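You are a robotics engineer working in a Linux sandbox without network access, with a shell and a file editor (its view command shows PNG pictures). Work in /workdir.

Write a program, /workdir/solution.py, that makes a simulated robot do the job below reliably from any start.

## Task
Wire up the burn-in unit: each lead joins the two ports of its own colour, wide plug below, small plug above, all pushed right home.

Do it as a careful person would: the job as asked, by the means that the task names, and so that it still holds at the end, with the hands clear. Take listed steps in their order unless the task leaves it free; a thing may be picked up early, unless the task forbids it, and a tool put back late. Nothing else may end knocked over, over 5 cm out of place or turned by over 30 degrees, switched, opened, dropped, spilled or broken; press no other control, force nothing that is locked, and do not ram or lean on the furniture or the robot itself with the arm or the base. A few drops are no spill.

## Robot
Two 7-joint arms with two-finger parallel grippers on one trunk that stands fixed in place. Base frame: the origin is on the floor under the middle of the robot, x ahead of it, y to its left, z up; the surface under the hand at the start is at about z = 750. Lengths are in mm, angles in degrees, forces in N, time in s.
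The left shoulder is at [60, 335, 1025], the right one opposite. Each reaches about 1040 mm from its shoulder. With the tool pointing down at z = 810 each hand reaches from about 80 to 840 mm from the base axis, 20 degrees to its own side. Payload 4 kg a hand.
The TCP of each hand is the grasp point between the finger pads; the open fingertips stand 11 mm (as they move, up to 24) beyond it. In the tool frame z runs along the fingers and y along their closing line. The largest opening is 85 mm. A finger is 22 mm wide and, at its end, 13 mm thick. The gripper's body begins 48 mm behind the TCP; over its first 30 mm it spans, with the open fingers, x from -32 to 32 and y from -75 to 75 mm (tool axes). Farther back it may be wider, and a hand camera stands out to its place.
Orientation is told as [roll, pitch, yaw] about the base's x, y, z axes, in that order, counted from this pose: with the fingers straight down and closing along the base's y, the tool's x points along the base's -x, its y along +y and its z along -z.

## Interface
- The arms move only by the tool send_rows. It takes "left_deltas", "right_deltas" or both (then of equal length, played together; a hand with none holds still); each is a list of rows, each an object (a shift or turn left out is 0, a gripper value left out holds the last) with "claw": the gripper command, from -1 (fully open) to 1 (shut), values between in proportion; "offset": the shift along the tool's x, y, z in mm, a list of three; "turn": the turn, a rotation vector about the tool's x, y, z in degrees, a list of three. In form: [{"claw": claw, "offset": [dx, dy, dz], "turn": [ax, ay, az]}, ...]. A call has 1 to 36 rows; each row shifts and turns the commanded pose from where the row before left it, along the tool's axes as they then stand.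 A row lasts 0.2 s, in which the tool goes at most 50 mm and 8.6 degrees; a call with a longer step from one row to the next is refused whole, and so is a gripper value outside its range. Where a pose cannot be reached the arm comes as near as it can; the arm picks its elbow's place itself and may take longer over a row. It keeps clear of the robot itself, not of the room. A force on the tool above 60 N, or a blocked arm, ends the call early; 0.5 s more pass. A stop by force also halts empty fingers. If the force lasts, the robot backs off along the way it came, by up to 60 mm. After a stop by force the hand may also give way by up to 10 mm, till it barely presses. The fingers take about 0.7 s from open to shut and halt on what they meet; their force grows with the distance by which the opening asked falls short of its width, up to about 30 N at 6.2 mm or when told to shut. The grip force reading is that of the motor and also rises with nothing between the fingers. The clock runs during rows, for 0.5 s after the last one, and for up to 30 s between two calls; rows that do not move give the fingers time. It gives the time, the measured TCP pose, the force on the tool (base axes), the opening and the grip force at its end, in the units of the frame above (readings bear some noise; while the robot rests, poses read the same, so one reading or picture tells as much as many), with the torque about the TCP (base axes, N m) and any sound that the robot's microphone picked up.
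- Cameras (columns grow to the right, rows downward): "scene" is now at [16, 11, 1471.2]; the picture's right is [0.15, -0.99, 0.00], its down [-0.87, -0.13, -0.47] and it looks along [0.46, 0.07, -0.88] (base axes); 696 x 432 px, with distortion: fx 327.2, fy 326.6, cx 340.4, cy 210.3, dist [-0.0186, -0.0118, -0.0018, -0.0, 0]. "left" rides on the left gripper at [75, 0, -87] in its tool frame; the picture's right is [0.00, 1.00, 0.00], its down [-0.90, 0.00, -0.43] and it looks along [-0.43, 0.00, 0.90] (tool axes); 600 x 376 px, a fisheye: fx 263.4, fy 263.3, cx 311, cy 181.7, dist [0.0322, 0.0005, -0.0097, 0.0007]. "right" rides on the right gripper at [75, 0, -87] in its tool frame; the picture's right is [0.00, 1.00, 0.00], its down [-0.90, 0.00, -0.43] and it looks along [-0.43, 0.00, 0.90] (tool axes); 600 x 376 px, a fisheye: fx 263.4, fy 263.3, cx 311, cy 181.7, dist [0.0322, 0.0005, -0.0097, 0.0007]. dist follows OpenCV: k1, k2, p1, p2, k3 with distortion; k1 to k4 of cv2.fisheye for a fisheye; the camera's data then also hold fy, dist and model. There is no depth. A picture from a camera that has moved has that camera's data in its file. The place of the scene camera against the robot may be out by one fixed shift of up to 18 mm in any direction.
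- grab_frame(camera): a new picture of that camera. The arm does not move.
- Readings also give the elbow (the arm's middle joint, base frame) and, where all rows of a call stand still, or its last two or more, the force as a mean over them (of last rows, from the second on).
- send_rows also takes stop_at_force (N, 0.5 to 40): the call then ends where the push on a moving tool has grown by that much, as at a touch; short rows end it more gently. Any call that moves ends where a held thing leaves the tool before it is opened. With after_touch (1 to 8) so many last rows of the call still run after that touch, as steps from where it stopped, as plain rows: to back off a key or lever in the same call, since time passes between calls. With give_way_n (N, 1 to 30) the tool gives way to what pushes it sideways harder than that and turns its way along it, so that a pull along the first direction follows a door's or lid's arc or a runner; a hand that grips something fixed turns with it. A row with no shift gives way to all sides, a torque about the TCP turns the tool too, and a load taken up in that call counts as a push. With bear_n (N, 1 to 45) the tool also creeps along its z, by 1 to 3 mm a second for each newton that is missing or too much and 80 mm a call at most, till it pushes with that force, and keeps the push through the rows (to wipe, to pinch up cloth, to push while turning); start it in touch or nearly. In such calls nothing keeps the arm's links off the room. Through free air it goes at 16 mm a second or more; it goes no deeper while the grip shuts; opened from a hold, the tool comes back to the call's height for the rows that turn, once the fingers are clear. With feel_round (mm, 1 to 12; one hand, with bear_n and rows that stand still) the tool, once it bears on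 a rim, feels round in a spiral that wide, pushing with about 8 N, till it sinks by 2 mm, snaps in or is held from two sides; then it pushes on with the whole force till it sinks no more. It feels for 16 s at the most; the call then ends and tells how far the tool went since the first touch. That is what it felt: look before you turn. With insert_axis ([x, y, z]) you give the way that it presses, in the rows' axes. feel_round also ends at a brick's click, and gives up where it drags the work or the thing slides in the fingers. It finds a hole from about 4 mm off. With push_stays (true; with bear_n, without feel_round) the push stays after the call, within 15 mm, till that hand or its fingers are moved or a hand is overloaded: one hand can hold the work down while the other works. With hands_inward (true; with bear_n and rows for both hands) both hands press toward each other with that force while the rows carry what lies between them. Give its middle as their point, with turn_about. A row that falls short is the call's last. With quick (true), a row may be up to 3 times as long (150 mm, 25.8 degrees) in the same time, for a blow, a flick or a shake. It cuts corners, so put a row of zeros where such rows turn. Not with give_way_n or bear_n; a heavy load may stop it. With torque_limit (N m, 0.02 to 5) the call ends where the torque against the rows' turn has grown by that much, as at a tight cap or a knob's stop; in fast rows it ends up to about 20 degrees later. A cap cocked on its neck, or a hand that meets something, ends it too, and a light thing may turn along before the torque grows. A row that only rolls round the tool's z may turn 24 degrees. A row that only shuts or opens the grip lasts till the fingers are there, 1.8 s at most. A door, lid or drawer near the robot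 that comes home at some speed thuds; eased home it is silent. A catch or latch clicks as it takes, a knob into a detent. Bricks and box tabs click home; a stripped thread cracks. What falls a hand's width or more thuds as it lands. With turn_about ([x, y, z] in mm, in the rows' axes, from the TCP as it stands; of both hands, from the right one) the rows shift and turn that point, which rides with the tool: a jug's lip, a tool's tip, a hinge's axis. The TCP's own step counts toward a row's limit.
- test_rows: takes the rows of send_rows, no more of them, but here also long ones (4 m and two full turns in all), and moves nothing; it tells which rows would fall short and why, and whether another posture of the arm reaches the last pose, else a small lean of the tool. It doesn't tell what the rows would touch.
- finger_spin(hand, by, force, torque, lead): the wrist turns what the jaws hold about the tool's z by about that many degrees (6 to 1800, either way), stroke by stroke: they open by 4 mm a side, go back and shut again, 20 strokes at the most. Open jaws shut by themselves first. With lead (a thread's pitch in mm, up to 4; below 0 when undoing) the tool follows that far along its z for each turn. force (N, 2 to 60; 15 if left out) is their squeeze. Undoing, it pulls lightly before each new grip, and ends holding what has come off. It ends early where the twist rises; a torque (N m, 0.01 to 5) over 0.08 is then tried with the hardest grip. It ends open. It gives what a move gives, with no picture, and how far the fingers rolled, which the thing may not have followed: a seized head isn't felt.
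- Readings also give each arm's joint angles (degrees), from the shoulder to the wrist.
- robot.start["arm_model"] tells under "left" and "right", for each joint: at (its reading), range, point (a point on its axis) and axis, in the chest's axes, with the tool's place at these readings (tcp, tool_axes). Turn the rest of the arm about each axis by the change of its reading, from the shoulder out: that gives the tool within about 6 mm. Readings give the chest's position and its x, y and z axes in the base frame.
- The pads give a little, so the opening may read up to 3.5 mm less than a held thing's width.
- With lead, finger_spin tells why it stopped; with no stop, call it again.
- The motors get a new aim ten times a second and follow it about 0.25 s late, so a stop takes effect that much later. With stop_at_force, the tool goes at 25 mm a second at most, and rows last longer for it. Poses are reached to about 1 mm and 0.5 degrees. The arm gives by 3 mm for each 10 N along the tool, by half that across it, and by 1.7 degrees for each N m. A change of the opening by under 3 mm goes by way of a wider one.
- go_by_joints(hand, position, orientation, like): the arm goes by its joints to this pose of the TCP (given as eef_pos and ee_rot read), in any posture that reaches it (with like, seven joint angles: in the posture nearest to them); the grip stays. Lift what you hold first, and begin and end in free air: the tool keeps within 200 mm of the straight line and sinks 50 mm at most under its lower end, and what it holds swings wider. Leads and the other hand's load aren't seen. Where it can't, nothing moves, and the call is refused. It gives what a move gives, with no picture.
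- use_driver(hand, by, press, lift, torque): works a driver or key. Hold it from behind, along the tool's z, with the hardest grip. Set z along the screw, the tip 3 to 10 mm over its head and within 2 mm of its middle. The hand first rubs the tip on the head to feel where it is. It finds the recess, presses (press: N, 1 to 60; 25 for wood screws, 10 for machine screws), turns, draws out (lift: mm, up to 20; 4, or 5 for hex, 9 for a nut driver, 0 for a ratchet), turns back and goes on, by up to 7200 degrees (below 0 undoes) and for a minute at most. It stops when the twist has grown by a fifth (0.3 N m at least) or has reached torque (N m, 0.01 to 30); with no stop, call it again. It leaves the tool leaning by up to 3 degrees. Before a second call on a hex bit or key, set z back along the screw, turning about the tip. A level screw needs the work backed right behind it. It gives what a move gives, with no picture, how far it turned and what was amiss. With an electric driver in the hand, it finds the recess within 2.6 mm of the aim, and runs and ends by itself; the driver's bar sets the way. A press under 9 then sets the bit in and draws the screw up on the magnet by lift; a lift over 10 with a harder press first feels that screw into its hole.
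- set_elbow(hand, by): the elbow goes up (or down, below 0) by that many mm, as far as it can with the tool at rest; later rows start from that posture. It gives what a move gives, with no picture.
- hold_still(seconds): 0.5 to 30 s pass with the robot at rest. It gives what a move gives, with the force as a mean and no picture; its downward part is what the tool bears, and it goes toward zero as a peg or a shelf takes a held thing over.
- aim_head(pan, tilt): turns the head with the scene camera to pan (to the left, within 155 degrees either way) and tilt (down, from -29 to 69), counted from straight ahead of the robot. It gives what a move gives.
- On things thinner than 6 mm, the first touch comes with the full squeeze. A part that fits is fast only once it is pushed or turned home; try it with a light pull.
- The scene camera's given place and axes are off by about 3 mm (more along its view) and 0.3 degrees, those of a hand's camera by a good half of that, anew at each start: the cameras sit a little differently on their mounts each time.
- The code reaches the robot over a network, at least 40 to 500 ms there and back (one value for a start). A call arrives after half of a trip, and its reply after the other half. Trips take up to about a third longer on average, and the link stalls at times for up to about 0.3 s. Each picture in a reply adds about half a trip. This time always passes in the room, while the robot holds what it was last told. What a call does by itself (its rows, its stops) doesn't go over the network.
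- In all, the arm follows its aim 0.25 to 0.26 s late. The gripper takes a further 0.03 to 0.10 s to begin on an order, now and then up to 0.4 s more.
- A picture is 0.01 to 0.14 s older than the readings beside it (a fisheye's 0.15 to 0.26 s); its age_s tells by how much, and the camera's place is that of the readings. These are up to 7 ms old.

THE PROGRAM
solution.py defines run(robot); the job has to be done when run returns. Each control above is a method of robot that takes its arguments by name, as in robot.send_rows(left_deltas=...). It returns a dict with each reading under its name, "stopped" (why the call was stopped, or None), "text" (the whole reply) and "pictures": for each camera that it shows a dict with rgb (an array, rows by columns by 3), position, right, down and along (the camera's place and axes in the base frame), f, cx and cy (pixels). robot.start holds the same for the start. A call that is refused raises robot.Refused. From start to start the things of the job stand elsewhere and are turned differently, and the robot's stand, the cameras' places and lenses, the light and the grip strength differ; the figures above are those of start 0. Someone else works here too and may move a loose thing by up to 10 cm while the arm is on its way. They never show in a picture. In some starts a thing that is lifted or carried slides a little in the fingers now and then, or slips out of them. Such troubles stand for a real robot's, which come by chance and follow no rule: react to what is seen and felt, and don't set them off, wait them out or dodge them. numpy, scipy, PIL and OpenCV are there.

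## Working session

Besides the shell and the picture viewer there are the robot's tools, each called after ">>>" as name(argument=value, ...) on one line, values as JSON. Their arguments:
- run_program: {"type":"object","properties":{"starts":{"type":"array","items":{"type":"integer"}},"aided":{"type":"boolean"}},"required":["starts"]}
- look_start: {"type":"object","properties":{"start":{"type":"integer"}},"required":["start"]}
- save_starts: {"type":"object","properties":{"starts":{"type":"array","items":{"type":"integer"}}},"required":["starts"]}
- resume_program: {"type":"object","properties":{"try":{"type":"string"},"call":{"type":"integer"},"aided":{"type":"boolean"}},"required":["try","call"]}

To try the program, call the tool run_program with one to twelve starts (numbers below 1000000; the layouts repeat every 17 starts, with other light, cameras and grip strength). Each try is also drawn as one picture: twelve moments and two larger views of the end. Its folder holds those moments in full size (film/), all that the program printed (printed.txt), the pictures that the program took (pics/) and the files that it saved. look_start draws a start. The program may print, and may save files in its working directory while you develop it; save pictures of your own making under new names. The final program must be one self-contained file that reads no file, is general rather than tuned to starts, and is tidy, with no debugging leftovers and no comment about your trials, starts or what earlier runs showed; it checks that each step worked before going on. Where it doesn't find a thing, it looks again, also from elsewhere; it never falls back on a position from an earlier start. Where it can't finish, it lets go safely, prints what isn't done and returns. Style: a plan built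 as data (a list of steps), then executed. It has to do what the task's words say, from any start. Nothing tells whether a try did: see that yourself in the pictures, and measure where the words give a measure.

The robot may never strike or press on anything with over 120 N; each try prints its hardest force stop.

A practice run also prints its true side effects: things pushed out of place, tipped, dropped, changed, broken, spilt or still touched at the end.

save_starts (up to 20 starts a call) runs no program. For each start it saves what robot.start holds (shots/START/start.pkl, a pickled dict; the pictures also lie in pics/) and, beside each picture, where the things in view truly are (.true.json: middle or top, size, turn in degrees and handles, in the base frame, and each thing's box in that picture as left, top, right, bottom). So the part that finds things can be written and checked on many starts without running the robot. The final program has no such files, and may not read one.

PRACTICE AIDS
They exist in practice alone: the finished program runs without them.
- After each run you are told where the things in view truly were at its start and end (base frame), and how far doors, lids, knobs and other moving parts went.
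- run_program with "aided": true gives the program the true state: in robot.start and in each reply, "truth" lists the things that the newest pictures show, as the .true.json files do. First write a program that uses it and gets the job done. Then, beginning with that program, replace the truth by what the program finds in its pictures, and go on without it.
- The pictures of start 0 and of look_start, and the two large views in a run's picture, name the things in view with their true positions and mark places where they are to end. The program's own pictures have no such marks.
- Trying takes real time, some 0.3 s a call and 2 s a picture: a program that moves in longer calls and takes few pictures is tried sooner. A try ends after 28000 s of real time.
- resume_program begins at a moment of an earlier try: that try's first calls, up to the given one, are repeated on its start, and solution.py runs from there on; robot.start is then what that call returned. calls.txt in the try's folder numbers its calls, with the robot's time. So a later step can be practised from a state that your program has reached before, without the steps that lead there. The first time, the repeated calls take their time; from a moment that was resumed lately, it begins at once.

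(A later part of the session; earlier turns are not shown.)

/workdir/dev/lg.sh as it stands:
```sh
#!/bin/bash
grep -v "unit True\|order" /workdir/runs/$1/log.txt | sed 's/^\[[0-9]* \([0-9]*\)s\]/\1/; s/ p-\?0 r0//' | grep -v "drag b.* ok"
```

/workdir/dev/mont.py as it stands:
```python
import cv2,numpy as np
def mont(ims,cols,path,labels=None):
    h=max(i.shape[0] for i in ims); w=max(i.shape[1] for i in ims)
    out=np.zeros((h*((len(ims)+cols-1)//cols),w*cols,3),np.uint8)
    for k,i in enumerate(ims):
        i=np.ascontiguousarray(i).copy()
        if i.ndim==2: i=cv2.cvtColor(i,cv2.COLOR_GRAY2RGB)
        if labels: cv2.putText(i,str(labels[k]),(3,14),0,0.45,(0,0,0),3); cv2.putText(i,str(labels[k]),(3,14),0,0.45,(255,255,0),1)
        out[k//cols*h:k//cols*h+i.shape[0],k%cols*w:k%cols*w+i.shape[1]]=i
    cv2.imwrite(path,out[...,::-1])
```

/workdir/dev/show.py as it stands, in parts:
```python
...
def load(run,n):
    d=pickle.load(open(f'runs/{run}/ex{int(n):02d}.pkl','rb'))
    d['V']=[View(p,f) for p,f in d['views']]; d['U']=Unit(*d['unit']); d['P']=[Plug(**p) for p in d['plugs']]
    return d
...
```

>>> run_program(starts=[89,90,91,92,93,94,95,96,97,98,99,103])

```text
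start 89: the program ran to its end; ended at 4204 s after 1802 calls; force stops 0; side effects: none; picture: runs/032_start89/film.png
truly, at the start (base frame, mm): red test lead middle [455.0, 218.0, 752.0]; red wide plug middle [559.0, 263.0, 754.0], turned -77.0 degrees; red small plug middle [568.0, 224.0, 753.0], turned -77.0 degrees; black test lead middle [401.0, 92.0, 752.0]; black wide plug middle [497.0, 153.0, 754.0], turned -68.0 degrees; black small plug middle [512.0, 116.0, 753.0], turned -68.0 degrees; white test lead middle [479.0, 112.0, 755.0]; white wide plug middle [590.0, 99.0, 754.0], turned -107.0 degrees; white small plug middle [579.0, 61.0, 753.0], turned -107.0 degrees; orange test lead middle [436.0, -56.0, 753.0]; orange wide plug middle [535.0, 5.0, 754.0], turned -66.0 degrees; orange small plug middle [543.0, -31.0, 753.0], turned -69.0 degrees; yellow test lead middle [464.0, -111.0, 753.0]; yellow wide plug middle [575.0, -96.0, 754.0], turned -89.0 degrees; yellow small plug middle [575.0, -136.0, 753.0], turned -92.0 degrees; purple test lead middle [431.0, -221.0, 752.0]
truly, at the end (base frame, mm): red test lead middle [479.0, 93.0, 757.0]; red wide plug middle [632.0, 115.0, 782.0], turned -90.0 degrees; red small plug middle [427.0, -53.0, 753.0], turned 169.0 degrees; black test lead middle [562.0, -10.0, 786.0]; black wide plug middle [632.0, 45.0, 781.0], turned -90.0 degrees; black small plug middle [688.0, -25.0, 842.0], turned -90.0 degrees; white test lead middle [566.0, 88.0, 792.0]; white wide plug middle [632.0, 185.0, 782.0], turned 90.0 degrees; white small plug middle [688.0, 45.0, 842.0], turned -90.0 degrees; orange test lead middle [571.0, -180.0, 788.0]; orange wide plug middle [633.0, -95.0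, 782.0], turned -90.0 degrees; orange small plug middle [688.0, -235.0, 842.0], turned -90.0 degrees; yellow test lead middle [529.0, -38.0, 766.0]; yellow wide plug middle [633.0, -25.0, 782.0], turned 90.0 degrees; yellow small plug middle [626.0, -25.0, 792.0], turned 68.0 degrees; purple test lead middle [439.0, -214.0, 752.0]
time limit; seated 12

start 90: the program ran to its end; ended at 1831 s after 859 calls; force stops 0; side effects: none; picture: runs/032_start90/film.png
truly, at the start (base frame, mm): red test lead middle [392.0, 367.0, 752.0]; red wide plug middle [505.0, 373.0, 754.0], turned -97.0 degrees; red small plug middle [500.0, 333.0, 753.0], turned -97.0 degrees; black test lead middle [334.0, 287.0, 752.0]; black wide plug middle [447.0, 281.0, 754.0], turned -103.0 degrees; black small plug middle [438.0, 242.0, 753.0], turned -103.0 degrees; white test lead middle [326.0, 170.0, 753.0]; white wide plug middle [423.0, 218.0, 754.0], turned 125.0 degrees; white small plug middle [436.0, 158.0, 755.0], turned 79.0 degrees; orange test lead middle [379.0, 125.0, 752.0]; orange wide plug middle [491.0, 144.0, 754.0], turned -90.0 degrees; orange small plug middle [489.0, 104.0, 753.0], turned -90.0 degrees; yellow test lead middle [367.0, -21.0, 754.0]; yellow wide plug middle [476.0, 9.0, 754.0], turned -90.0 degrees; yellow small plug middle [480.0, -34.0, 754.0], turned -83.0 degrees; purple test lead middle [397.0, -25.0, 753.0]
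truly, at the end (base frame, mm): red test lead middle [471.0, 283.0, 795.0]; red wide plug middle [532.0, 215.0, 781.0], turned -90.0 degrees; red small plug middle [588.0, 285.0, 842.0], turned -90.0 degrees; black test lead middle [465.0, 81.0, 785.0]; black wide plug middle [532.0, 145.0, 782.0], turned -90.0 degrees; black small plug middle [588.0, 75.0, 842.0], turned -90.0 degrees; white test lead middle [476.0, 191.0, 787.0]; white wide plug middle [533.0, 285.0, 782.0], turned 90.0 degrees; white small plug middle [588.0, 145.0, 842.0], turned 90.0 degrees; orange test lead middle [478.0, -85.0, 787.0]; orange wide plug middle [533.0, 5.0, 782.0], turned -90.0 degrees; orange small plug middle [588.0, -135.0, 842.0], turned -90.0 degrees; yellow test lead middle [491.0, 161.0, 785.0]; yellow wide plug middle [533.0, 75.0, 782.0], turned -90.0 degrees; yellow small plug middle [588.0, 215.0, 842.0], turned -90.0 degrees; purple test lead middle [466.0, -197.0, 783.0]
All leads are plugged in.

start 91: the program ran to its end; ended at 1729 s after 856 calls; force stops 0; side effects: none; picture: runs/032_start91/film.png
truly, at the start (base frame, mm): red test lead middle [323.0, 361.0, 752.0]; red wide plug middle [434.0, 342.0, 754.0], turned -110.0 degrees; red small plug middle [421.0, 304.0, 753.0], turned -110.0 degrees; black test lead middle [356.0, 277.0, 752.0]; black wide plug middle [472.0, 286.0, 754.0], turned -116.0 degrees; black small plug middle [454.0, 250.0, 753.0], turned -116.0 degrees; white test lead middle [346.0, 157.0, 752.0]; white wide plug middle [451.0, 201.0, 754.0], turned -77.0 degrees; white small plug middle [460.0, 163.0, 753.0], turned -77.0 degrees; orange test lead middle [375.0, 70.0, 752.0]; orange wide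 plug middle [481.0, 111.0, 754.0], turned -79.0 degrees; orange small plug middle [489.0, 71.0, 753.0], turned -79.0 degrees; yellow test lead middle [382.0, -9.0, 752.0]; yellow wide plug middle [488.0, 14.0, 754.0], turned -77.0 degrees; yellow small plug middle [497.0, -25.0, 753.0], turned -77.0 degrees; purple test lead middle [305.0, -42.0, 753.0]
truly, at the end (base frame, mm): red test lead middle [476.0, 280.0, 785.0]; red wide plug middle [533.0, 215.0, 782.0], turned -90.0 degrees; red small plug middle [588.0, 285.0, 842.0], turned -90.0 degrees; black test lead middle [478.0, 56.0, 789.0]; black wide plug middle [533.0, 145.0, 782.0], turned -90.0 degrees; black small plug middle [588.0, 75.0, 842.0], turned -90.0 degrees; white test lead middle [465.0, 194.0, 784.0]; white wide plug middle [533.0, 285.0, 782.0], turned -90.0 degrees; white small plug middle [588.0, 145.0, 842.0], turned -90.0 degrees; orange test lead middle [466.0, -87.0, 784.0]; orange wide plug middle [533.0, 5.0, 782.0], turned -90.0 degrees; orange small plug middle [588.0, -135.0, 842.0], turned -90.0 degrees; yellow test lead middle [510.0, 155.0, 775.0]; yellow wide plug middle [533.0, 75.0, 782.0], turned -90.0 degrees; yellow small plug middle [588.0, 215.0, 842.0], turned -90.0 degrees; purple test lead middle [501.0, -139.0, 796.0]
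All leads are plugged in.

start 92: the program ran to its end; ended at 2218 s after 961 calls; force stops 0; side effects: none; picture: runs/032_start92/film.png
truly, at the start (base frame, mm): red test lead middle [259.0, 408.0, 752.0]; red wide plug middle [362.0, 362.0, 754.0], turned -124.0 degrees; red small plug middle [340.0, 329.0, 753.0], turned -124.0 degrees; black test lead middle [288.0, 206.0, 753.0]; black wide plug middle [381.0, 275.0, 754.0], turned -62.0 degrees; black small plug middle [394.0, 237.0, 753.0], turned -63.0 degrees; white test lead middle [247.0, 138.0, 752.0]; white wide plug middle [355.0, 158.0, 754.0], turned -94.0 degrees; white small plug middle [361.0, 119.0, 753.0], turned -91.0 degrees; orange test lead middle [337.0, 141.0, 754.0]; orange wide plug middle [448.0, 143.0, 754.0], turned -100.0 degrees; orange small plug middle [442.0, 103.0, 753.0], turned -100.0 degrees; yellow test lead middle [303.0, 42.0, 752.0]; yellow wide plug middle [410.0, 5.0, 754.0], turned -119.0 degrees; yellow small plug middle [391.0, -30.0, 753.0], turned -119.0 degrees; purple test lead middle [280.0, -146.0, 753.0]
truly, at the end (base frame, mm): red test lead middle [425.0, 285.0, 791.0]; red wide plug middle [482.0, 215.0, 782.0], turned -90.0 degrees; red small plug middle [538.0, 285.0, 842.0], turned -90.0 degrees; black test lead middle [419.0, 79.0, 784.0]; black wide plug middle [483.0, 145.0, 782.0], turned -90.0 degrees; black small plug middle [538.0, 75.0, 842.0], turned -90.0 degrees; white test lead middle [414.0, 196.0, 784.0]; white wide plug middle [483.0, 285.0, 782.0], turned -90.0 degrees; white small plug middle [538.0, 145.0, 842.0], turned -90.0 degrees; orange test lead middle [443.0, -77.0, 786.0]; orange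 wide plug middle [483.0, 5.0, 782.0], turned -90.0 degrees; orange small plug middle [538.0, -135.0, 842.0], turned -90.0 degrees; yellow test lead middle [442.0, 158.0, 783.0]; yellow wide plug middle [483.0, 75.0, 782.0], turned -90.0 degrees; yellow small plug middle [538.0, 215.0, 842.0], turned -90.0 degrees; purple test lead middle [434.0, -139.0, 786.0]
All leads are plugged in.

start 93: the program ran to its end; ended at 2106 s after 912 calls; force stops 0; side effects: none; picture: runs/032_start93/film.png
truly, at the start (base frame, mm): red test lead middle [325.0, 275.0, 753.0]; red wide plug middle [426.0, 334.0, 754.0], turned -66.0 degrees; red small plug middle [431.0, 295.0, 753.0], turned -68.0 degrees; black test lead middle [294.0, 235.0, 753.0]; black wide plug middle [406.0, 236.0, 754.0], turned -96.0 degrees; black small plug middle [403.0, 198.0, 753.0], turned -99.0 degrees; white test lead middle [296.0, 57.0, 753.0]; white wide plug middle [382.0, 127.0, 754.0], turned -61.0 degrees; white small plug middle [404.0, 97.0, 753.0], turned -63.0 degrees; orange test lead middle [320.0, 19.0, 752.0]; orange wide plug middle [427.0, 49.0, 754.0], turned -80.0 degrees; orange small plug middle [434.0, 11.0, 753.0], turned -84.0 degrees; yellow test lead middle [307.0, -83.0, 752.0]; yellow wide plug middle [402.0, -34.0, 754.0], turned -60.0 degrees; yellow small plug middle [422.0, -68.0, 753.0], turned -60.0 degrees; purple test lead middle [265.0, -136.0, 752.0]
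truly, at the end (base frame, mm): red test lead middle [423.0, 234.0, 794.0]; red wide plug middle [482.0, 165.0, 782.0], turned -90.0 degrees; red small plug middle [538.0, 235.0, 842.0], turned -90.0 degrees; black test lead middle [416.0, 30.0, 784.0]; black wide plug middle [482.0, 95.0, 782.0], turned -90.0 degrees; black small plug middle [538.0, 25.0, 842.0], turned -90.0 degrees; white test lead middle [415.0, 144.0, 784.0]; white wide plug middle [482.0, 235.0, 782.0], turned -90.0 degrees; white small plug middle [538.0, 95.0, 842.0], turned -90.0 degrees; orange test lead middle [436.0, -126.0, 790.0]; orange wide plug middle [483.0, -45.0, 782.0], turned -90.0 degrees; orange small plug middle [538.0, -185.0, 842.0], turned -90.0 degrees; yellow test lead middle [431.0, 112.0, 784.0]; yellow wide plug middle [482.0, 25.0, 782.0], turned -90.0 degrees; yellow small plug middle [538.0, 165.0, 842.0], turned -90.0 degrees; purple test lead middle [423.0, -206.0, 793.0]
All leads are plugged in.

start 94: the program ran to its end; ended at 1966 s after 939 calls; force stops 0; side effects: none; picture: runs/032_start94/film.png
truly, at the start (base frame, mm): red test lead middle [429.0, 263.0, 752.0]; red wide plug middle [539.0, 289.0, 754.0], turned -87.0 degrees; red small plug middle [541.0, 249.0, 753.0], turned -87.0 degrees; black test lead middle [431.0, 187.0, 752.0]; black wide plug middle [542.0, 211.0, 754.0], turned -88.0 degrees; black small plug middle [544.0, 171.0, 753.0], turned -88.0 degrees; white test lead middle [403.0, 121.0, 752.0]; white wide plug middle [513.0, 93.0, 754.0], turned -114.0 degrees; white small plug middle [497.0, 56.0, 753.0], turned -114.0 degrees; orange test lead middle [377.0, -76.0, 753.0]; orange wide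 plug middle [478.0, -26.0, 754.0], turned -72.0 degrees; orange small plug middle [488.0, -55.0, 754.0], turned -72.0 degrees; yellow test lead middle [437.0, -109.0, 753.0]; yellow wide plug middle [548.0, -93.0, 754.0], turned -91.0 degrees; yellow small plug middle [548.0, -133.0, 753.0], turned -91.0 degrees; purple test lead middle [445.0, -189.0, 752.0]
truly, at the end (base frame, mm): red test lead middle [528.0, 186.0, 788.0]; red wide plug middle [582.0, 115.0, 782.0], turned -90.0 degrees; red small plug middle [638.0, 185.0, 842.0], turned -90.0 degrees; black test lead middle [515.0, -18.0, 784.0]; black wide plug middle [583.0, 45.0, 782.0], turned -90.0 degrees; black small plug middle [638.0, -25.0, 842.0], turned -90.0 degrees; white test lead middle [515.0, 94.0, 783.0]; white wide plug middle [582.0, 185.0, 782.0], turned -90.0 degrees; white small plug middle [638.0, 45.0, 841.0], turned -90.0 degrees; orange test lead middle [519.0, -193.0, 783.0]; orange wide plug middle [583.0, -95.0, 782.0], turned -90.0 degrees; orange small plug middle [638.0, -235.0, 842.0], turned -90.0 degrees; yellow test lead middle [539.0, 66.0, 783.0]; yellow wide plug middle [583.0, -25.0, 782.0], turned -90.0 degrees; yellow small plug middle [638.0, 115.0, 842.0], turned -90.0 degrees; purple test lead middle [554.0, -238.0, 797.0]
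All leads are plugged in.

start 95: the program ran to its end; ended at 2243 s after 992 calls; force stops 0; side effects: none; picture: runs/032_start95/film.png
truly, at the start (base frame, mm): red test lead middle [320.0, 282.0, 752.0]; red wide plug middle [432.0, 296.0, 754.0], turned -93.0 degrees; red small plug middle [430.0, 256.0, 753.0], turned -93.0 degrees; black test lead middle [329.0, 210.0, 752.0]; black wide plug middle [443.0, 204.0, 754.0], turned -103.0 degrees; black small plug middle [434.0, 165.0, 753.0], turned -103.0 degrees; white test lead middle [267.0, 44.0, 752.0]; white wide plug middle [370.0, 91.0, 754.0], turned -76.0 degrees; white small plug middle [380.0, 53.0, 753.0], turned -76.0 degrees; orange test lead middle [339.0, 7.0, 752.0]; orange wide plug middle [440.0, 64.0, 754.0], turned -82.0 degrees; orange small plug middle [446.0, 24.0, 753.0], turned -82.0 degrees; yellow test lead middle [307.0, -105.0, 752.0]; yellow wide plug middle [420.0, -97.0, 754.0], turned -96.0 degrees; yellow small plug middle [416.0, -136.0, 753.0], turned -96.0 degrees; purple test lead middle [290.0, -213.0, 752.0]
truly, at the end (base frame, mm): red test lead middle [425.0, 185.0, 792.0]; red wide plug middle [482.0, 115.0, 782.0], turned -90.0 degrees; red small plug middle [538.0, 185.0, 842.0], turned -90.0 degrees; black test lead middle [415.0, -19.0, 784.0]; black wide plug middle [483.0, 45.0, 782.0], turned -90.0 degrees; black small plug middle [538.0, -25.0, 842.0], turned -90.0 degrees; white test lead middle [415.0, 94.0, 784.0]; white wide plug middle [482.0, 185.0, 782.0], turned -90.0 degrees; white small plug middle [538.0, 46.0, 842.0], turned -90.0 degrees; orange test lead middle [439.0, -192.0, 789.0]; orange wide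 plug middle [483.0, -95.0, 782.0], turned -90.0 degrees; orange small plug middle [538.0, -235.0, 842.0], turned 90.0 degrees; yellow test lead middle [437.0, 65.0, 783.0]; yellow wide plug middle [482.0, -25.0, 782.0], turned -90.0 degrees; yellow small plug middle [538.0, 115.0, 842.0], turned -90.0 degrees; purple test lead middle [417.0, -296.0, 783.0]
All leads are plugged in.

start 96: the program ran to its end; ended at 2120 s after 945 calls; force stops 0; side effects: none; picture: runs/032_start96/film.png
truly, at the start (base frame, mm): red test lead middle [318.0, 389.0, 752.0]; red wide plug middle [429.0, 409.0, 754.0], turned -90.0 degrees; red small plug middle [429.0, 369.0, 753.0], turned -90.0 degrees; black test lead middle [273.0, 246.0, 754.0]; black wide plug middle [363.0, 316.0, 754.0], turned -63.0 degrees; black small plug middle [382.0, 280.0, 754.0], turned -63.0 degrees; white test lead middle [336.0, 280.0, 752.0]; white wide plug middle [449.0, 294.0, 754.0], turned -92.0 degrees; white small plug middle [446.0, 254.0, 753.0], turned -93.0 degrees; orange test lead middle [305.0, 191.0, 752.0]; orange wide plug middle [415.0, 164.0, 754.0], turned -111.0 degrees; orange small plug middle [398.0, 128.0, 753.0], turned -116.0 degrees; yellow test lead middle [282.0, 79.0, 752.0]; yellow wide plug middle [395.0, 77.0, 754.0], turned -101.0 degrees; yellow small plug middle [388.0, 38.0, 753.0], turned -101.0 degrees; purple test lead middle [303.0, -84.0, 752.0]
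truly, at the end (base frame, mm): red test lead middle [428.0, 335.0, 787.0]; red wide plug middle [483.0, 265.0, 782.0], turned -90.0 degrees; red small plug middle [538.0, 335.0, 842.0], turned -90.0 degrees; black test lead middle [415.0, 130.0, 785.0]; black wide plug middle [483.0, 195.0, 782.0], turned -90.0 degrees; black small plug middle [538.0, 125.0, 842.0], turned -90.0 degrees; white test lead middle [414.0, 245.0, 784.0]; white wide plug middle [483.0, 335.0, 782.0], turned -90.0 degrees; white small plug middle [538.0, 195.0, 842.0], turned -90.0 degrees; orange test lead middle [426.0, -24.0, 794.0]; orange wide plug middle [483.0, 55.0, 782.0], turned -90.0 degrees; orange small plug middle [538.0, -85.0, 842.0], turned -90.0 degrees; yellow test lead middle [444.0, 204.0, 782.0]; yellow wide plug middle [482.0, 125.0, 782.0], turned -90.0 degrees; yellow small plug middle [538.0, 265.0, 842.0], turned -90.0 degrees; purple test lead middle [414.0, -145.0, 786.0]
All leads are plugged in.

start 97: the program ran to its end; ended at 2106 s after 870 calls; force stops 0; side effects: none; picture: runs/032_start97/film.png
truly, at the start (base frame, mm): red test lead middle [300.0, 234.0, 752.0]; red wide plug middle [410.0, 261.0, 754.0], turned -86.0 degrees; red small plug middle [413.0, 221.0, 753.0], turned -86.0 degrees; black test lead middle [379.0, 285.0, 753.0]; black wide plug middle [492.0, 279.0, 754.0], turned -106.0 degrees; black small plug middle [481.0, 240.0, 753.0], turned -106.0 degrees; white test lead middle [313.0, 132.0, 752.0]; white wide plug middle [415.0, 182.0, 754.0], turned -74.0 degrees; white small plug middle [426.0, 144.0, 753.0], turned -74.0 degrees; orange test lead middle [375.0, 53.0, 752.0]; orange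 wide plug middle [479.0, 98.0, 754.0], turned -77.0 degrees; orange small plug middle [488.0, 60.0, 753.0], turned -77.0 degrees; yellow test lead middle [366.0, -17.0, 752.0]; yellow wide plug middle [477.0, 4.0, 754.0], turned -89.0 degrees; yellow small plug middle [478.0, -36.0, 753.0], turned -89.0 degrees; purple test lead middle [377.0, -134.0, 752.0]
truly, at the end (base frame, mm): red test lead middle [479.0, 286.0, 789.0]; red wide plug middle [532.0, 215.0, 782.0], turned -90.0 degrees; red small plug middle [588.0, 285.0, 842.0], turned -90.0 degrees; black test lead middle [463.0, 83.0, 785.0]; black wide plug middle [532.0, 145.0, 781.0], turned -90.0 degrees; black small plug middle [588.0, 75.0, 842.0], turned -90.0 degrees; white test lead middle [465.0, 194.0, 784.0]; white wide plug middle [532.0, 285.0, 782.0], turned -90.0 degrees; white small plug middle [588.0, 145.0, 842.0], turned -90.0 degrees; orange test lead middle [466.0, -87.0, 784.0]; orange wide plug middle [533.0, 5.0, 782.0], turned -90.0 degrees; orange small plug middle [588.0, -135.0, 842.0], turned -90.0 degrees; yellow test lead middle [486.0, 161.0, 787.0]; yellow wide plug middle [532.0, 75.0, 782.0], turned -90.0 degrees; yellow small plug middle [588.0, 215.0, 842.0], turned -90.0 degrees; purple test lead middle [478.0, -146.0, 793.0]
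All leads are plugged in.

start 98: the program ran to its end; ended at 2008 s after 968 calls; force stops 0; side effects: none; picture: runs/032_start98/film.png
truly, at the start (base frame, mm): red test lead middle [309.0, 302.0, 752.0]; red wide plug middle [396.0, 373.0, 754.0], turned -61.0 degrees; red small plug middle [416.0, 339.0, 753.0], turned -61.0 degrees; black test lead middle [285.0, 204.0, 752.0]; black wide plug middle [403.0, 215.0, 754.0], turned -96.0 degrees; black small plug middle [387.0, 166.0, 754.0], turned -89.0 degrees; white test lead middle [367.0, 178.0, 752.0]; white wide plug middle [477.0, 205.0, 754.0], turned -88.0 degrees; white small plug middle [480.0, 163.0, 753.0], turned -85.0 degrees; orange test lead middle [358.0, 65.0, 753.0]; orange wide plug middle [469.0, 89.0, 754.0], turned -84.0 degrees; orange small plug middle [470.0, 50.0, 753.0], turned -90.0 degrees; yellow test lead middle [356.0, 16.0, 753.0]; yellow wide plug middle [467.0, 25.0, 754.0], turned -103.0 degrees; yellow small plug middle [465.0, -25.0, 753.0], turned -95.0 degrees; purple test lead middle [301.0, -27.0, 753.0]
truly, at the end (base frame, mm): red test lead middle [476.0, 285.0, 790.0]; red wide plug middle [532.0, 215.0, 782.0], turned -90.0 degrees; red small plug middle [588.0, 285.0, 842.0], turned -90.0 degrees; black test lead middle [475.0, 85.0, 785.0]; black wide plug middle [532.0, 145.0, 782.0], turned -90.0 degrees; black small plug middle [588.0, 75.0, 842.0], turned -90.0 degrees; white test lead middle [465.0, 194.0, 784.0]; white wide plug middle [532.0, 285.0, 782.0], turned -90.0 degrees; white small plug middle [588.0, 145.0, 842.0], turned -90.0 degrees; orange test lead middle [466.0, -86.0, 784.0]; orange wide plug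 middle [533.0, 5.0, 782.0], turned -90.0 degrees; orange small plug middle [588.0, -135.0, 842.0], turned -90.0 degrees; yellow test lead middle [469.0, 158.0, 783.0]; yellow wide plug middle [532.0, 75.0, 782.0], turned 90.0 degrees; yellow small plug middle [588.0, 215.0, 842.0], turned 90.0 degrees; purple test lead middle [483.0, -142.0, 794.0]
All leads are plugged in.

start 99: the program ran to its end; ended at 3545 s after 1701 calls; force stops 0; side effects: none; picture: runs/032_start99/film.png
truly, at the start (base frame, mm): red test lead middle [278.0, 171.0, 752.0]; red wide plug middle [387.0, 201.0, 754.0], turned -85.0 degrees; red small plug middle [391.0, 161.0, 753.0], turned -85.0 degrees; black test lead middle [202.0, -11.0, 750.0]; black wide plug middle [312.0, 18.0, 754.0], turned -85.0 degrees; black small plug middle [315.0, -22.0, 753.0], turned -85.0 degrees; white test lead middle [336.0, 34.0, 753.0]; white wide plug middle [449.0, 36.0, 754.0], turned -101.0 degrees; white small plug middle [441.0, -4.0, 753.0], turned -101.0 degrees; orange test lead middle [319.0, -81.0, 754.0]; orange wide plug middle [426.0, -44.0, 754.0], turned -88.0 degrees; orange small plug middle [433.0, -80.0, 753.0], turned -81.0 degrees; yellow test lead middle [328.0, -111.0, 753.0]; yellow wide plug middle [438.0, -142.0, 754.0], turned -112.0 degrees; yellow small plug middle [419.0, -177.0, 753.0], turned -116.0 degrees; purple test lead middle [293.0, -280.0, 752.0]
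truly, at the end (base frame, mm): red test lead middle [419.0, 132.0, 787.0]; red wide plug middle [482.0, 65.0, 782.0], turned 90.0 degrees; red small plug middle [538.0, 135.0, 842.0], turned 90.0 degrees; black test lead middle [348.0, -87.0, 763.0]; black wide plug middle [404.0, -3.0, 754.0], turned -97.0 degrees; black small plug middle [422.0, -114.0, 756.0], turned -53.0 degrees; white test lead middle [413.0, 39.0, 781.0]; white wide plug middle [482.0, 135.0, 782.0], turned -89.0 degrees; white small plug middle [534.0, -3.0, 836.0], turned -98.0 degrees; orange test lead middle [416.0, -238.0, 784.0]; orange wide plug middle [483.0, -145.0, 782.0], turned -90.0 degrees; orange small plug middle [538.0, -285.0, 842.0], turned -90.0 degrees; yellow test lead middle [435.0, 15.0, 782.0]; yellow wide plug middle [483.0, -75.0, 782.0], turned -90.0 degrees; yellow small plug middle [537.0, 65.0, 842.0], turned -88.0 degrees; purple test lead middle [428.0, -297.0, 791.0]
Not done: these plugs are not right home: white small, black small

start 103: the program ran to its end; ended at 1848 s after 842 calls; force stops 0; side effects: none; picture: runs/032_start103/film.png
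truly, at the start (base frame, mm): red test lead middle [343.0, 346.0, 752.0]; red wide plug middle [456.0, 354.0, 754.0], turned -96.0 degrees; red small plug middle [452.0, 314.0, 753.0], turned -96.0 degrees; black test lead middle [348.0, 247.0, 752.0]; black wide plug middle [461.0, 235.0, 754.0], turned -106.0 degrees; black small plug middle [450.0, 197.0, 753.0], turned -106.0 degrees; white test lead middle [336.0, 133.0, 752.0]; white wide plug middle [450.0, 131.0, 754.0], turned -101.0 degrees; white small plug middle [442.0, 92.0, 753.0], turned -101.0 degrees; orange test lead middle [334.0, 36.0, 752.0]; orange wide plug middle [447.0, 51.0, 754.0], turned -92.0 degrees; orange small plug middle [445.0, 11.0, 753.0], turned -92.0 degrees; yellow test lead middle [327.0, -56.0, 753.0]; yellow wide plug middle [437.0, -40.0, 754.0], turned -89.0 degrees; yellow small plug middle [439.0, -76.0, 753.0], turned -94.0 degrees; purple test lead middle [346.0, -109.0, 753.0]
truly, at the end (base frame, mm): red test lead middle [477.0, 235.0, 790.0]; red wide plug middle [532.0, 165.0, 782.0], turned -90.0 degrees; red small plug middle [588.0, 235.0, 842.0], turned -90.0 degrees; black test lead middle [466.0, 30.0, 784.0]; black wide plug middle [532.0, 95.0, 782.0], turned -90.0 degrees; black small plug middle [588.0, 25.0, 842.0], turned -90.0 degrees; white test lead middle [465.0, 144.0, 784.0]; white wide plug middle [532.0, 235.0, 782.0], turned -90.0 degrees; white small plug middle [588.0, 95.0, 842.0], turned -90.0 degrees; orange test lead middle [484.0, -115.0, 792.0]; orange wide plug middle [533.0, -45.0, 782.0], turned -90.0 degrees; orange small plug middle [588.0, -185.0, 842.0], turned -90.0 degrees; yellow test lead middle [487.0, 115.0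, 783.0]; yellow wide plug middle [533.0, 25.0, 782.0], turned -90.0 degrees; yellow small plug middle [588.0, 165.0, 842.0], turned -90.0 degrees; purple test lead middle [499.0, -195.0, 787.0]
All leads are plugged in.
```

```bash
cd /workdir; dev/lg.sh 032_start99 | cut -c1-135 | sed 's/    */ /g'
```

```text
274 ! l [] (-238,254,24) (-1,-0,0)
370 ex7 bla s (-180,87,3) y4 | r drag b154 z20 c0.0 FAIL w0.0
467 ex9 gre w (-181,-297,4) y-10 | r lay b4 c0.0 >(-75,60) h-90 C0.3 ok w15.8
528 ex10 gre s (-107,47,3) y113 | r plug b4 c0.3 ok w12.2
549 ! r [] (40,-104,113) (0,-0,1)
549 push (7.8,0.8,-0.8)  w 12.3 (0,-0,1) 
558 ! r []  it sank and bears again, or is held from two sides; the com (45,-105,116) (-9,1,-1)
558 FEEL (534.0,-215.7,866.0)  w 12.3 (-9,1,-1) 
562 PUSH FAILED roll 0 w 12.3
609 ex11 gre s (-103,41,6) y97 p3 r-5 | r plug b4 c0.0 ok w13.9
629 ! r [] (34,-111,109) (1,2,-1)
629 push (1.8,0.3,-0.5)  w 13.9 (1,2,-1) 
643 FEEL (529.6,-220.5,861.4) heard: snap w 12.7 (-8,1,0) 
643 PUSH ok roll 20 w 12.7
701 ex12 pur w (-156,-122,4) y-4 | r lay b4 sl24 c0.8 >(-75,90) h-90 C0.9 ok w16.0
793 ex13 pur s (-103,106,5) y92 p1 r2 | r plug b4 c0.0 ok w12.4
878 ex14 ora w (-146,49,4) y14 | r lay b4 c0.1 >(-150,-300) h70 C0.2 ok w16.1
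970 ex15 ora s (-153,-309,3) y-93 | r plug b4 sl6 c0.3 ok w12.1
1141 ex17 blu w (-210,-158,4) y-8 | l lay b4 c0.0 >(-75,180) h-90 C0.0 ok w15.8
1211 ! l [] (-23,-107,51) (-1,-0,0)
1211 push (1.8,-2.1,-2.1)  w 15.8 (-1,-0,0) 
1216 FEEL (478.3,-215.4,802.0) heard: snap w 15.8 (-9,1,1) 
1254 ex18 blu s (-101,197,3) y90 | r plug b4 c0.0 ok w12.5
1345 ex19 yel w (-161,-28,4) y-7 | r lay b9 sl-30 c1.5 >(-210,-180) h60 C1.5 ok w16.5
1444 ex21 yel s (-212,-186,6) y-105 p4 r-2 | l plug b4 sl-18 c0.8 ok w12.5
1476 ! l [] (35,173,109) (1,0,0)
1476 push (3.1,-1.6,-2.6)  w 12.5 (1,0,0) 
1482 FEEL (533.8,64.7,862.3) heard: snap w 12.5 (-9,1,0) 
1547 ex22 bla w (-195,173,4) y28 sc0.57 | r lay b4 c0.5 >(-195,-135) h60 C0.5 ok w16.1
1638 ex23 bla s (-197,-157,3) y-104 | r plug b4 c0.3 ok w12.3
1726 ex24 whi w (-165,232,4) y35 | r lay b4 c0.0 >(-210,15) h60 C0.0 ok w16.2
1815 ex25 whi s (-215,-7,3) y-119 | r plug b4 c0.3 ok w12.5
1898 ex27 red s (-175,290,3) y-14 | l LIFT b26 c0.1 >(-180,-30) h99 C2.2 ok w2.7
2012 ex28 red w (-170,-7,4) y-80 | r lay b4 c0.0 >(-180,-75) h80 C0.0 ok w16.0
2100 ex29 red s (-212,-77,7) y-165 p1 r-8 | r plug b4 c0.3 ok w12.4
2133 ! r [] (42,248,109) (-2,-0,1)
2133 push (9.6,2.9,-0.5)  w 12.4 (-2,-0,1) 
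2150 FEEL (533.6,136.8,854.8)  w 12.4 (-8,0,2) unstopped
2154 PUSH FAILED roll 0 w 12.4
2216 ex30 red s (-206,-78,10) y-162 p23 r-19 | r plug b9 z11 c0.8 ok w13.0
2258 seats pur-w(0.2) gre-w(-0.2) ora-s(-1.2) pur-s(0.0)
2262 seats ora-w(1.2) blu-w(0.8) blu-s(0.8) gre-s(1.2)
2265 seats bla-w(9.0) yel-w(2.2) whi-s(0.8) bla-s(1.2)
2284 PRESS AGAIN yellow wide 2.25
2288 seats bla-w(9.0) yel-w(1.8) whi-s(0.2) bla-s(1.0)
2303 seats whi-w(0.5) red-w(0.2) red-s(0.5) yel-s(-0.5)
2319 ex31 black (-292,-70,5) nothing
2350 ex32 black (-289,188,5) nothing
2367 ex33 black (-289,40,5) nothing
2396 NOT FOUND black wide
2412 ! l ['heard: pop']  (15,34,112) (-1,0,-1)
2436 ! l [] (-145,147,409) (2,-2,-6)
2436 SNAG (-145,147,409) (2,-2,-6) w12.4
2460 UNPLUG black small True left out w12.7
2489 ex34 black (-291,-70,5) nothing
2495 ex35 black (-291,38,5) nothing
2520 ex37 black (-289,-208,5) nothing
2570 NOT FOUND black wide
2608 ! l [] (-78,21,31) (0,0,1)
2611 ex39 bla s (-75,21,3) y2 sc0.58 | l lay b4 c0.2 >(-210,225) h-60 C1.2 FAIL w12.7
2650 ex41 black (-290,40,5) nothing
2656 ex42 black (-291,-80,5) nothing
2672 ex43 black (-292,-206,5) nothing
2731 NOT FOUND black wide
2769 ex45 bla s (-79,28,5) y-4 p1 r1 sc0.56 | l lay b4 c0.3 >(-210,225) h-60 C1.3 ok w12.7
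2784 ! l []  the held thing left the tool; the commanded pose is now the (-84,30,344) (1,0,-1)
2784 SNAG (-84,30,344) (1,0,-1) w12.2
2870 ex47 bla s (-89,21,7) y25 p1 r2 sc0.52 | l lay b4 z4 c0.2 >(-210,210) h-60 C1.3 ok w12.9
2885 ! l [] (-95,18,354) (0,1,-4)
2885 SNAG (-95,18,354) (0,1,-4) w12.9
2936 ex48 black (-292,-72,5) nothing
2953 ex49 black (-290,-212,5) nothing
3028 ex51 black (-3,99,5) nothing
3028 NOT FOUND black wide
3034 ex52 black (-3,99,5) nothing
3048 ex53 bla s (-188,-431,12) y177 p-3 r1 NO MOVE 0 
3056 seats pur-w(0.0) gre-w(0.2) ora-s(-0.2) pur-s(0.2)
3060 seats ora-w(1.0) blu-w(0.8) blu-s(0.8) gre-s(1.0)
3063 seats bla-w(4.8) yel-w(1.8) whi-s(0.0) bla-s(inf)
3083 PRESS AGAIN black wide 4.75
3086 seats bla-w(1.5) yel-w(1.5) whi-s(0.5) bla-s(inf)
3102 seats whi-w(0.8) red-w(0.5) red-s(0.8) yel-s(-0.8)
3119 ex54 black (-293,-72,5) nothing
3128 ex55 black (-290,36,5) nothing
3172 NOT FOUND black small
3189 ! l ['heard: pop']  (-41,105,51) (-0,-0,-0)
3198 ! l [] (-47,71,182) (2,2,-2)
3198 SNAG (-47,71,182) (2,2,-2) w15.9
3211 UNPLUG black wide True left out w15.9
3246 ex56 black (-291,-210,5) nothing
3264 ex57 black (-292,-70,5) nothing
3289 ex58 bla w (-71,104,6) y-7 p1 r16 sc0.55 | r lay b4 sl42 c1.4 >(-225,300) h-70 C1.5 ok w16.1
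3297 ! r [] (-80,105,190) (2,0,-1)
3297 SNAG (-80,105,190) (2,0,-1) w16.1
3306 ! r [] (-77,105,28) (-1,0,3)
3359 ex60 black (-291,36,5) nothing
3377 ex61 black (-291,198,5) nothing
3393 ex62 black (-291,-70,5) nothing
3410 ex63 black (-290,-212,5) nothing
3488 NOT FOUND black wide
3507 ex67 bla s (-194,-431,9) y6 p0 r6 sc0.64 NO MOVE 0 
3515 seats pur-w(0.0) gre-w(0.0) ora-s(0.0) pur-s(0.0)
3519 seats ora-w(1.0) blu-w(1.0) blu-s(0.8) gre-s(1.0)
3524 seats bla-w(2.5) yel-w(1.8) whi-s(7.0) bla-s(inf)
3539 seats whi-w(0.8) red-w(0.5) red-s(0.5) yel-s(-0.2)
```

```bash
cd /workdir; dev/lg.sh 032_start89 | cut -c1-135 | sed 's/    */ /g'
```

```text
201 ! l [] (-180,210,28) (-0,0,2)
205 ex3 whi w (-53,159,4) y-17 | l drag b140 c0.0 FAIL w-1.0
337 ex6 yel w (-100,-18,4) y-27 | r drag b60 c0.0 FAIL w0.0
421 ex8 gre w (-157,-293,4) y28 | r lay b4 c0.0 >(-225,-75) h-60 C0.3 ok w15.8
480 ex9 gre s (-239,-88,3) y132 | r plug b4 c0.3 ok w12.7
711 NOT FOUND purple wide
754 NOT FOUND purple small
787 ex15 ora w (-175,131,4) y19 | r lay b4 sl12 c1.0 >(-120,-315) h80 C1.1 ok w15.6
873 ex16 ora s (-111,-304,6) y-111 p14 r-4 NO MOVE 12 1.7
919 ex16 ora s (-111,-304,6) y-111 p14 r-4 | r STRETCH b13 z6 c1.9 >(-180,-315) h-120 C2.4 ok w12.3
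955 ex17 ora s (-177,-301,5) y-120 p8 r-2 | r plug b4 z2 c0.8 ok w12.4
1120 ex19 blu w (-168,-184,4) y5 | r lay b13 z4 c1.3 >(-210,-300) h60 C1.4 ok w15.7
1205 ex20 blu s (-213,-305,3) y-98 | r plug b4 sl6 c0.3 ok w12.3
1308 ex21 yel w (-186,-76,4) y-39 | l lay b4 sl12 c1.5 >(-75,300) h-90 C1.5 ok w16.7
1378 ! l [] (-19,35,56) (-2,1,1)
1378 push (6.1,-0.2,-1.4)  w 16.6 (-2,1,1) 
1386 ! l []  it sank and bears again, or is held from two sides; the com (-16,35,58) (-8,1,1)
1386 FEEL (624.1,-24.9,807.6)  w 16.6 (-8,1,1) 
1392 PUSH FAILED roll 0 w 16.6
1407 ! l [] (-189,-74,29) (-1,-0,-0)
1462 ex22 yel w (-190,-76,4) y-35 | r lay b4 c0.0 >(-225,-60) h60 C0.4 ok w16.3
1568 ex23 yellow (-289,312,5) nothing
1624 ex24 yellow (-129,50,5) nothing
1624 NOT FOUND yellow small
1638 ! l ['heard: pop']  (-40,35,53) (0,0,-1)
1706 UNPLUG yellow wide True back in w16.2
1742 ex25 yellow (-289,310,5) nothing
1783 ex26 yellow (-110,51,5) nothing
1783 NOT FOUND yellow small
1797 ! l ['heard: pop']  (-41,36,52) (-1,0,0)
1865 UNPLUG yellow wide True back in w15.9
1935 ex27 yellow (-113,49,5) nothing
1935 NOT FOUND yellow small
1950 ! l ['heard: pop']  (-41,34,53) (-0,0,1)
2020 UNPLUG yellow wide True back in w16.1
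2056 ex28 yellow (-290,312,5) nothing
2097 ex29 yellow (-110,51,5) nothing
2097 NOT FOUND yellow small
2110 ! l ['heard: pop']  (-40,35,52) (-0,1,0)
2178 UNPLUG yellow wide True back in w16.0
2213 ex30 yellow (-290,312,5) nothing
2253 ex31 yellow (-108,52,5) nothing
2253 NOT FOUND yellow small
2267 ! l ['heard: pop']  (-41,35,51) (1,-0,-1)
2336 UNPLUG yellow wide True back in w16.2
2407 ex32 yellow (-113,49,5) nothing
2407 NOT FOUND yellow small
2421 ! l ['heard: pop']  (-41,35,52) (0,0,0)
2494 UNPLUG yellow wide True back in w16.2
2546 ex33 yellow (-289,312,5) nothing
2601 ex34 yellow (-106,52,5) nothing
2601 NOT FOUND yellow small
2615 ! l ['heard: pop']  (-41,35,52) (-1,-0,0)
2689 UNPLUG yellow wide True back in w15.8
2755 ex35 yellow (-290,312,5) nothing
2829 ex36 yellow (-102,54,5) nothing
2829 NOT FOUND yellow small
2843 ! l ['heard: pop']  (-40,35,53) (0,0,-0)
2910 UNPLUG yellow wide True back in w16.1
2945 ex37 yellow (-289,312,5) nothing
2985 ex38 yellow (-110,52,5) nothing
2985 NOT FOUND yellow small
3002 ! l ['heard: pop']  (-41,35,52) (1,0,1)
3076 UNPLUG yellow wide True back in w15.9
3142 ex39 yellow (-289,312,5) nothing
3216 ex40 yellow (-106,52,5) nothing
3216 NOT FOUND yellow small
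3233 ! l ['heard: pop']  (-40,36,53) (-0,-0,1)
3306 UNPLUG yellow wide True back in w16.0
3406 ex41 yellow (-106,52,5) nothing
3414 ex42 yellow (-5,51,5) nothing
3414 NOT FOUND yellow small
3428 ! l ['heard: pop']  (-40,35,53) (-0,-0,1)
3496 UNPLUG yellow wide True back in w16.3
3566 ex43 yellow (-103,54,5) nothing
3566 NOT FOUND yellow small
3580 ! l ['heard: pop']  (-41,35,52) (1,-1,-0)
3651 UNPLUG yellow wide True back in w16.0
3706 ex45 black (-291,4,5) nothing
3739 ex46 bla w (-151,217,6) y-5 p1 r7 | l lay b4 c0.0 >(-225,15) h60 C0.3 ok w16.0
3846 ex47 bla s (-254,14,3) y-119 sc0.61 | r plug b4 c0.3 ok w12.6
3933 ex48 whi w (-215,144,4) y-29 | l lay b4 sl36 c2.0 >(-225,30) h70 C2.0 ok w16.1
4044 ex50 whi s (-234,11,6) y-115 p11 r1 | l plug b4 z3 c0.3 ok w12.3
4124 ex51 red w (-159,320,4) y-7 | l lay b4 sl24 c0.8 >(-225,15) h60 C0.9 ok w16.0
```

```bash
cd /workdir; ls runs/032_start99/ck*; cat > dev/t_ck.py <<'EOF'
"""t_ck.py RUN:call ... : the two check views side by side, enlarged"""
import sys,pickle; sys.path.insert(0,'dev')
import cv2,numpy as np
from mont import *
ims=[];labs=[]
for a in sys.argv[1:]:
    run,c=a.split(':')
    for k in (0,1):
        p,fix,o,yaw=pickle.load(open('runs/%s/ck%04d_%d.pkl'%(run,int(c),k),'rb'))
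        im=p['rgb'][0:200,150:470][::-1,::-1]
        ims.append(cv2.resize(im,None,fx=2.2,fy=2.2,interpolation=cv2.INTER_CUBIC)); labs.append(a+'.%d'%k)
mont(ims,2,'v/a.png',labs)
EOF
cat dev/t_sv.py; cat runs/032_start89/surveys.txt | head -12
```

```text
runs/032_start99/ck0980_0.pkl
runs/032_start99/ck0980_1.pkl
runs/032_start99/ck0984_0.pkl
runs/032_start99/ck0984_1.pkl
runs/032_start99/ck0988_0.pkl
runs/032_start99/ck0988_1.pkl
runs/032_start99/ck1003_0.pkl
runs/032_start99/ck1003_1.pkl
runs/032_start99/ck1010_0.pkl
runs/032_start99/ck1010_1.pkl
runs/032_start99/ck1421_0.pkl
runs/032_start99/ck1421_1.pkl
runs/032_start99/ck1425_0.pkl
runs/032_start99/ck1425_1.pkl
runs/032_start99/ck1429_0.pkl
runs/032_start99/ck1429_1.pkl
runs/032_start99/ck1444_0.pkl
runs/032_start99/ck1444_1.pkl
runs/032_start99/ck1451_0.pkl
runs/032_start99/ck1451_1.pkl
runs/032_start99/ck1683_0.pkl
runs/032_start99/ck1683_1.pkl
runs/032_start99/ck1687_0.pkl
runs/032_start99/ck1687_1.pkl
runs/032_start99/ck1692_0.pkl
runs/032_start99/ck1692_1.pkl
runs/032_start99/ck1699_0.pkl
runs/032_start99/ck1699_1.pkl
import sys,glob,pickle; sys.path.insert(0,'.'); sys.path.insert(0,'dev')
import numpy as np, cv2
from solution import *
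from mont import mont
def mos(files,xs=(30,-310),ys=(410,-420),step=1.3,h=3):
    loc=grid(np.arange(xs[0],xs[1],-step),np.arange(ys[0],ys[1],-step),[h])[:,:,0]
    best=np.full(loc.shape[:2],1e9); out=np.zeros(loc.shape,np.float32)
    for f in files:
        p,fix,o,yaw=pickle.load(open(f,'rb')); v=View(p,fix); U=Unit(o,yaw); P=U.point(loc)
        d=np.abs(P[...,1]-v.centre[1])+1e4*(v.sample(v.open_sight,P)<0.9)
        m=d<best; best[m]=d[m]; out[m]=v.sample(v.balanced,P)[m]
    return out.clip(0,255).astype(np.uint8)
def survey(run,k):
    L=[l.split() for l in open(f'runs/{run}/surveys.txt')]
    l=min(L,key=lambda l:abs(float(l[0])-float(k[1:]))) if k[0]=='t' else L[int(k)]
    return l[0],[f'runs/{run}/sv{int(n):04d}_0.pkl' for n in l[1:]]
if __name__=='__main__':
    ims=[];labs=[]
    for a in sys.argv[1:]:
        a,*ks=a.split(':')
        for k in ks or ['-1']:
            t,F=survey(a,k); ims.append(mos(F)); labs.append(f'{a} {t}s')
    mont(ims,2,'v/b.png',labs)
101 36 38 40 42 46 48
311 159 161 165 167 169 171
402 213 215 219 221 223 225
408 225 223 221 219 215 213
530 273 275 277 279 283 285
673 355 357 351 361 363 365
754 412 410 406 401 399 403
771 403 399 401 406 410 412
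896 448 456 458 460 464 466
1006 508 510 512 514 518 520
1099 551 553 547 557 559 561
1106 561 559 557 547 553 551
```

```bash
cd /workdir; python3 dev/t_ck.py 032_start99:988 032_start99:1429 032_start99:1692; python3 dev/t_sv.py 032_start89:t101:t311:t530:t673:t1270:t1650
```

```text
(no output)
```

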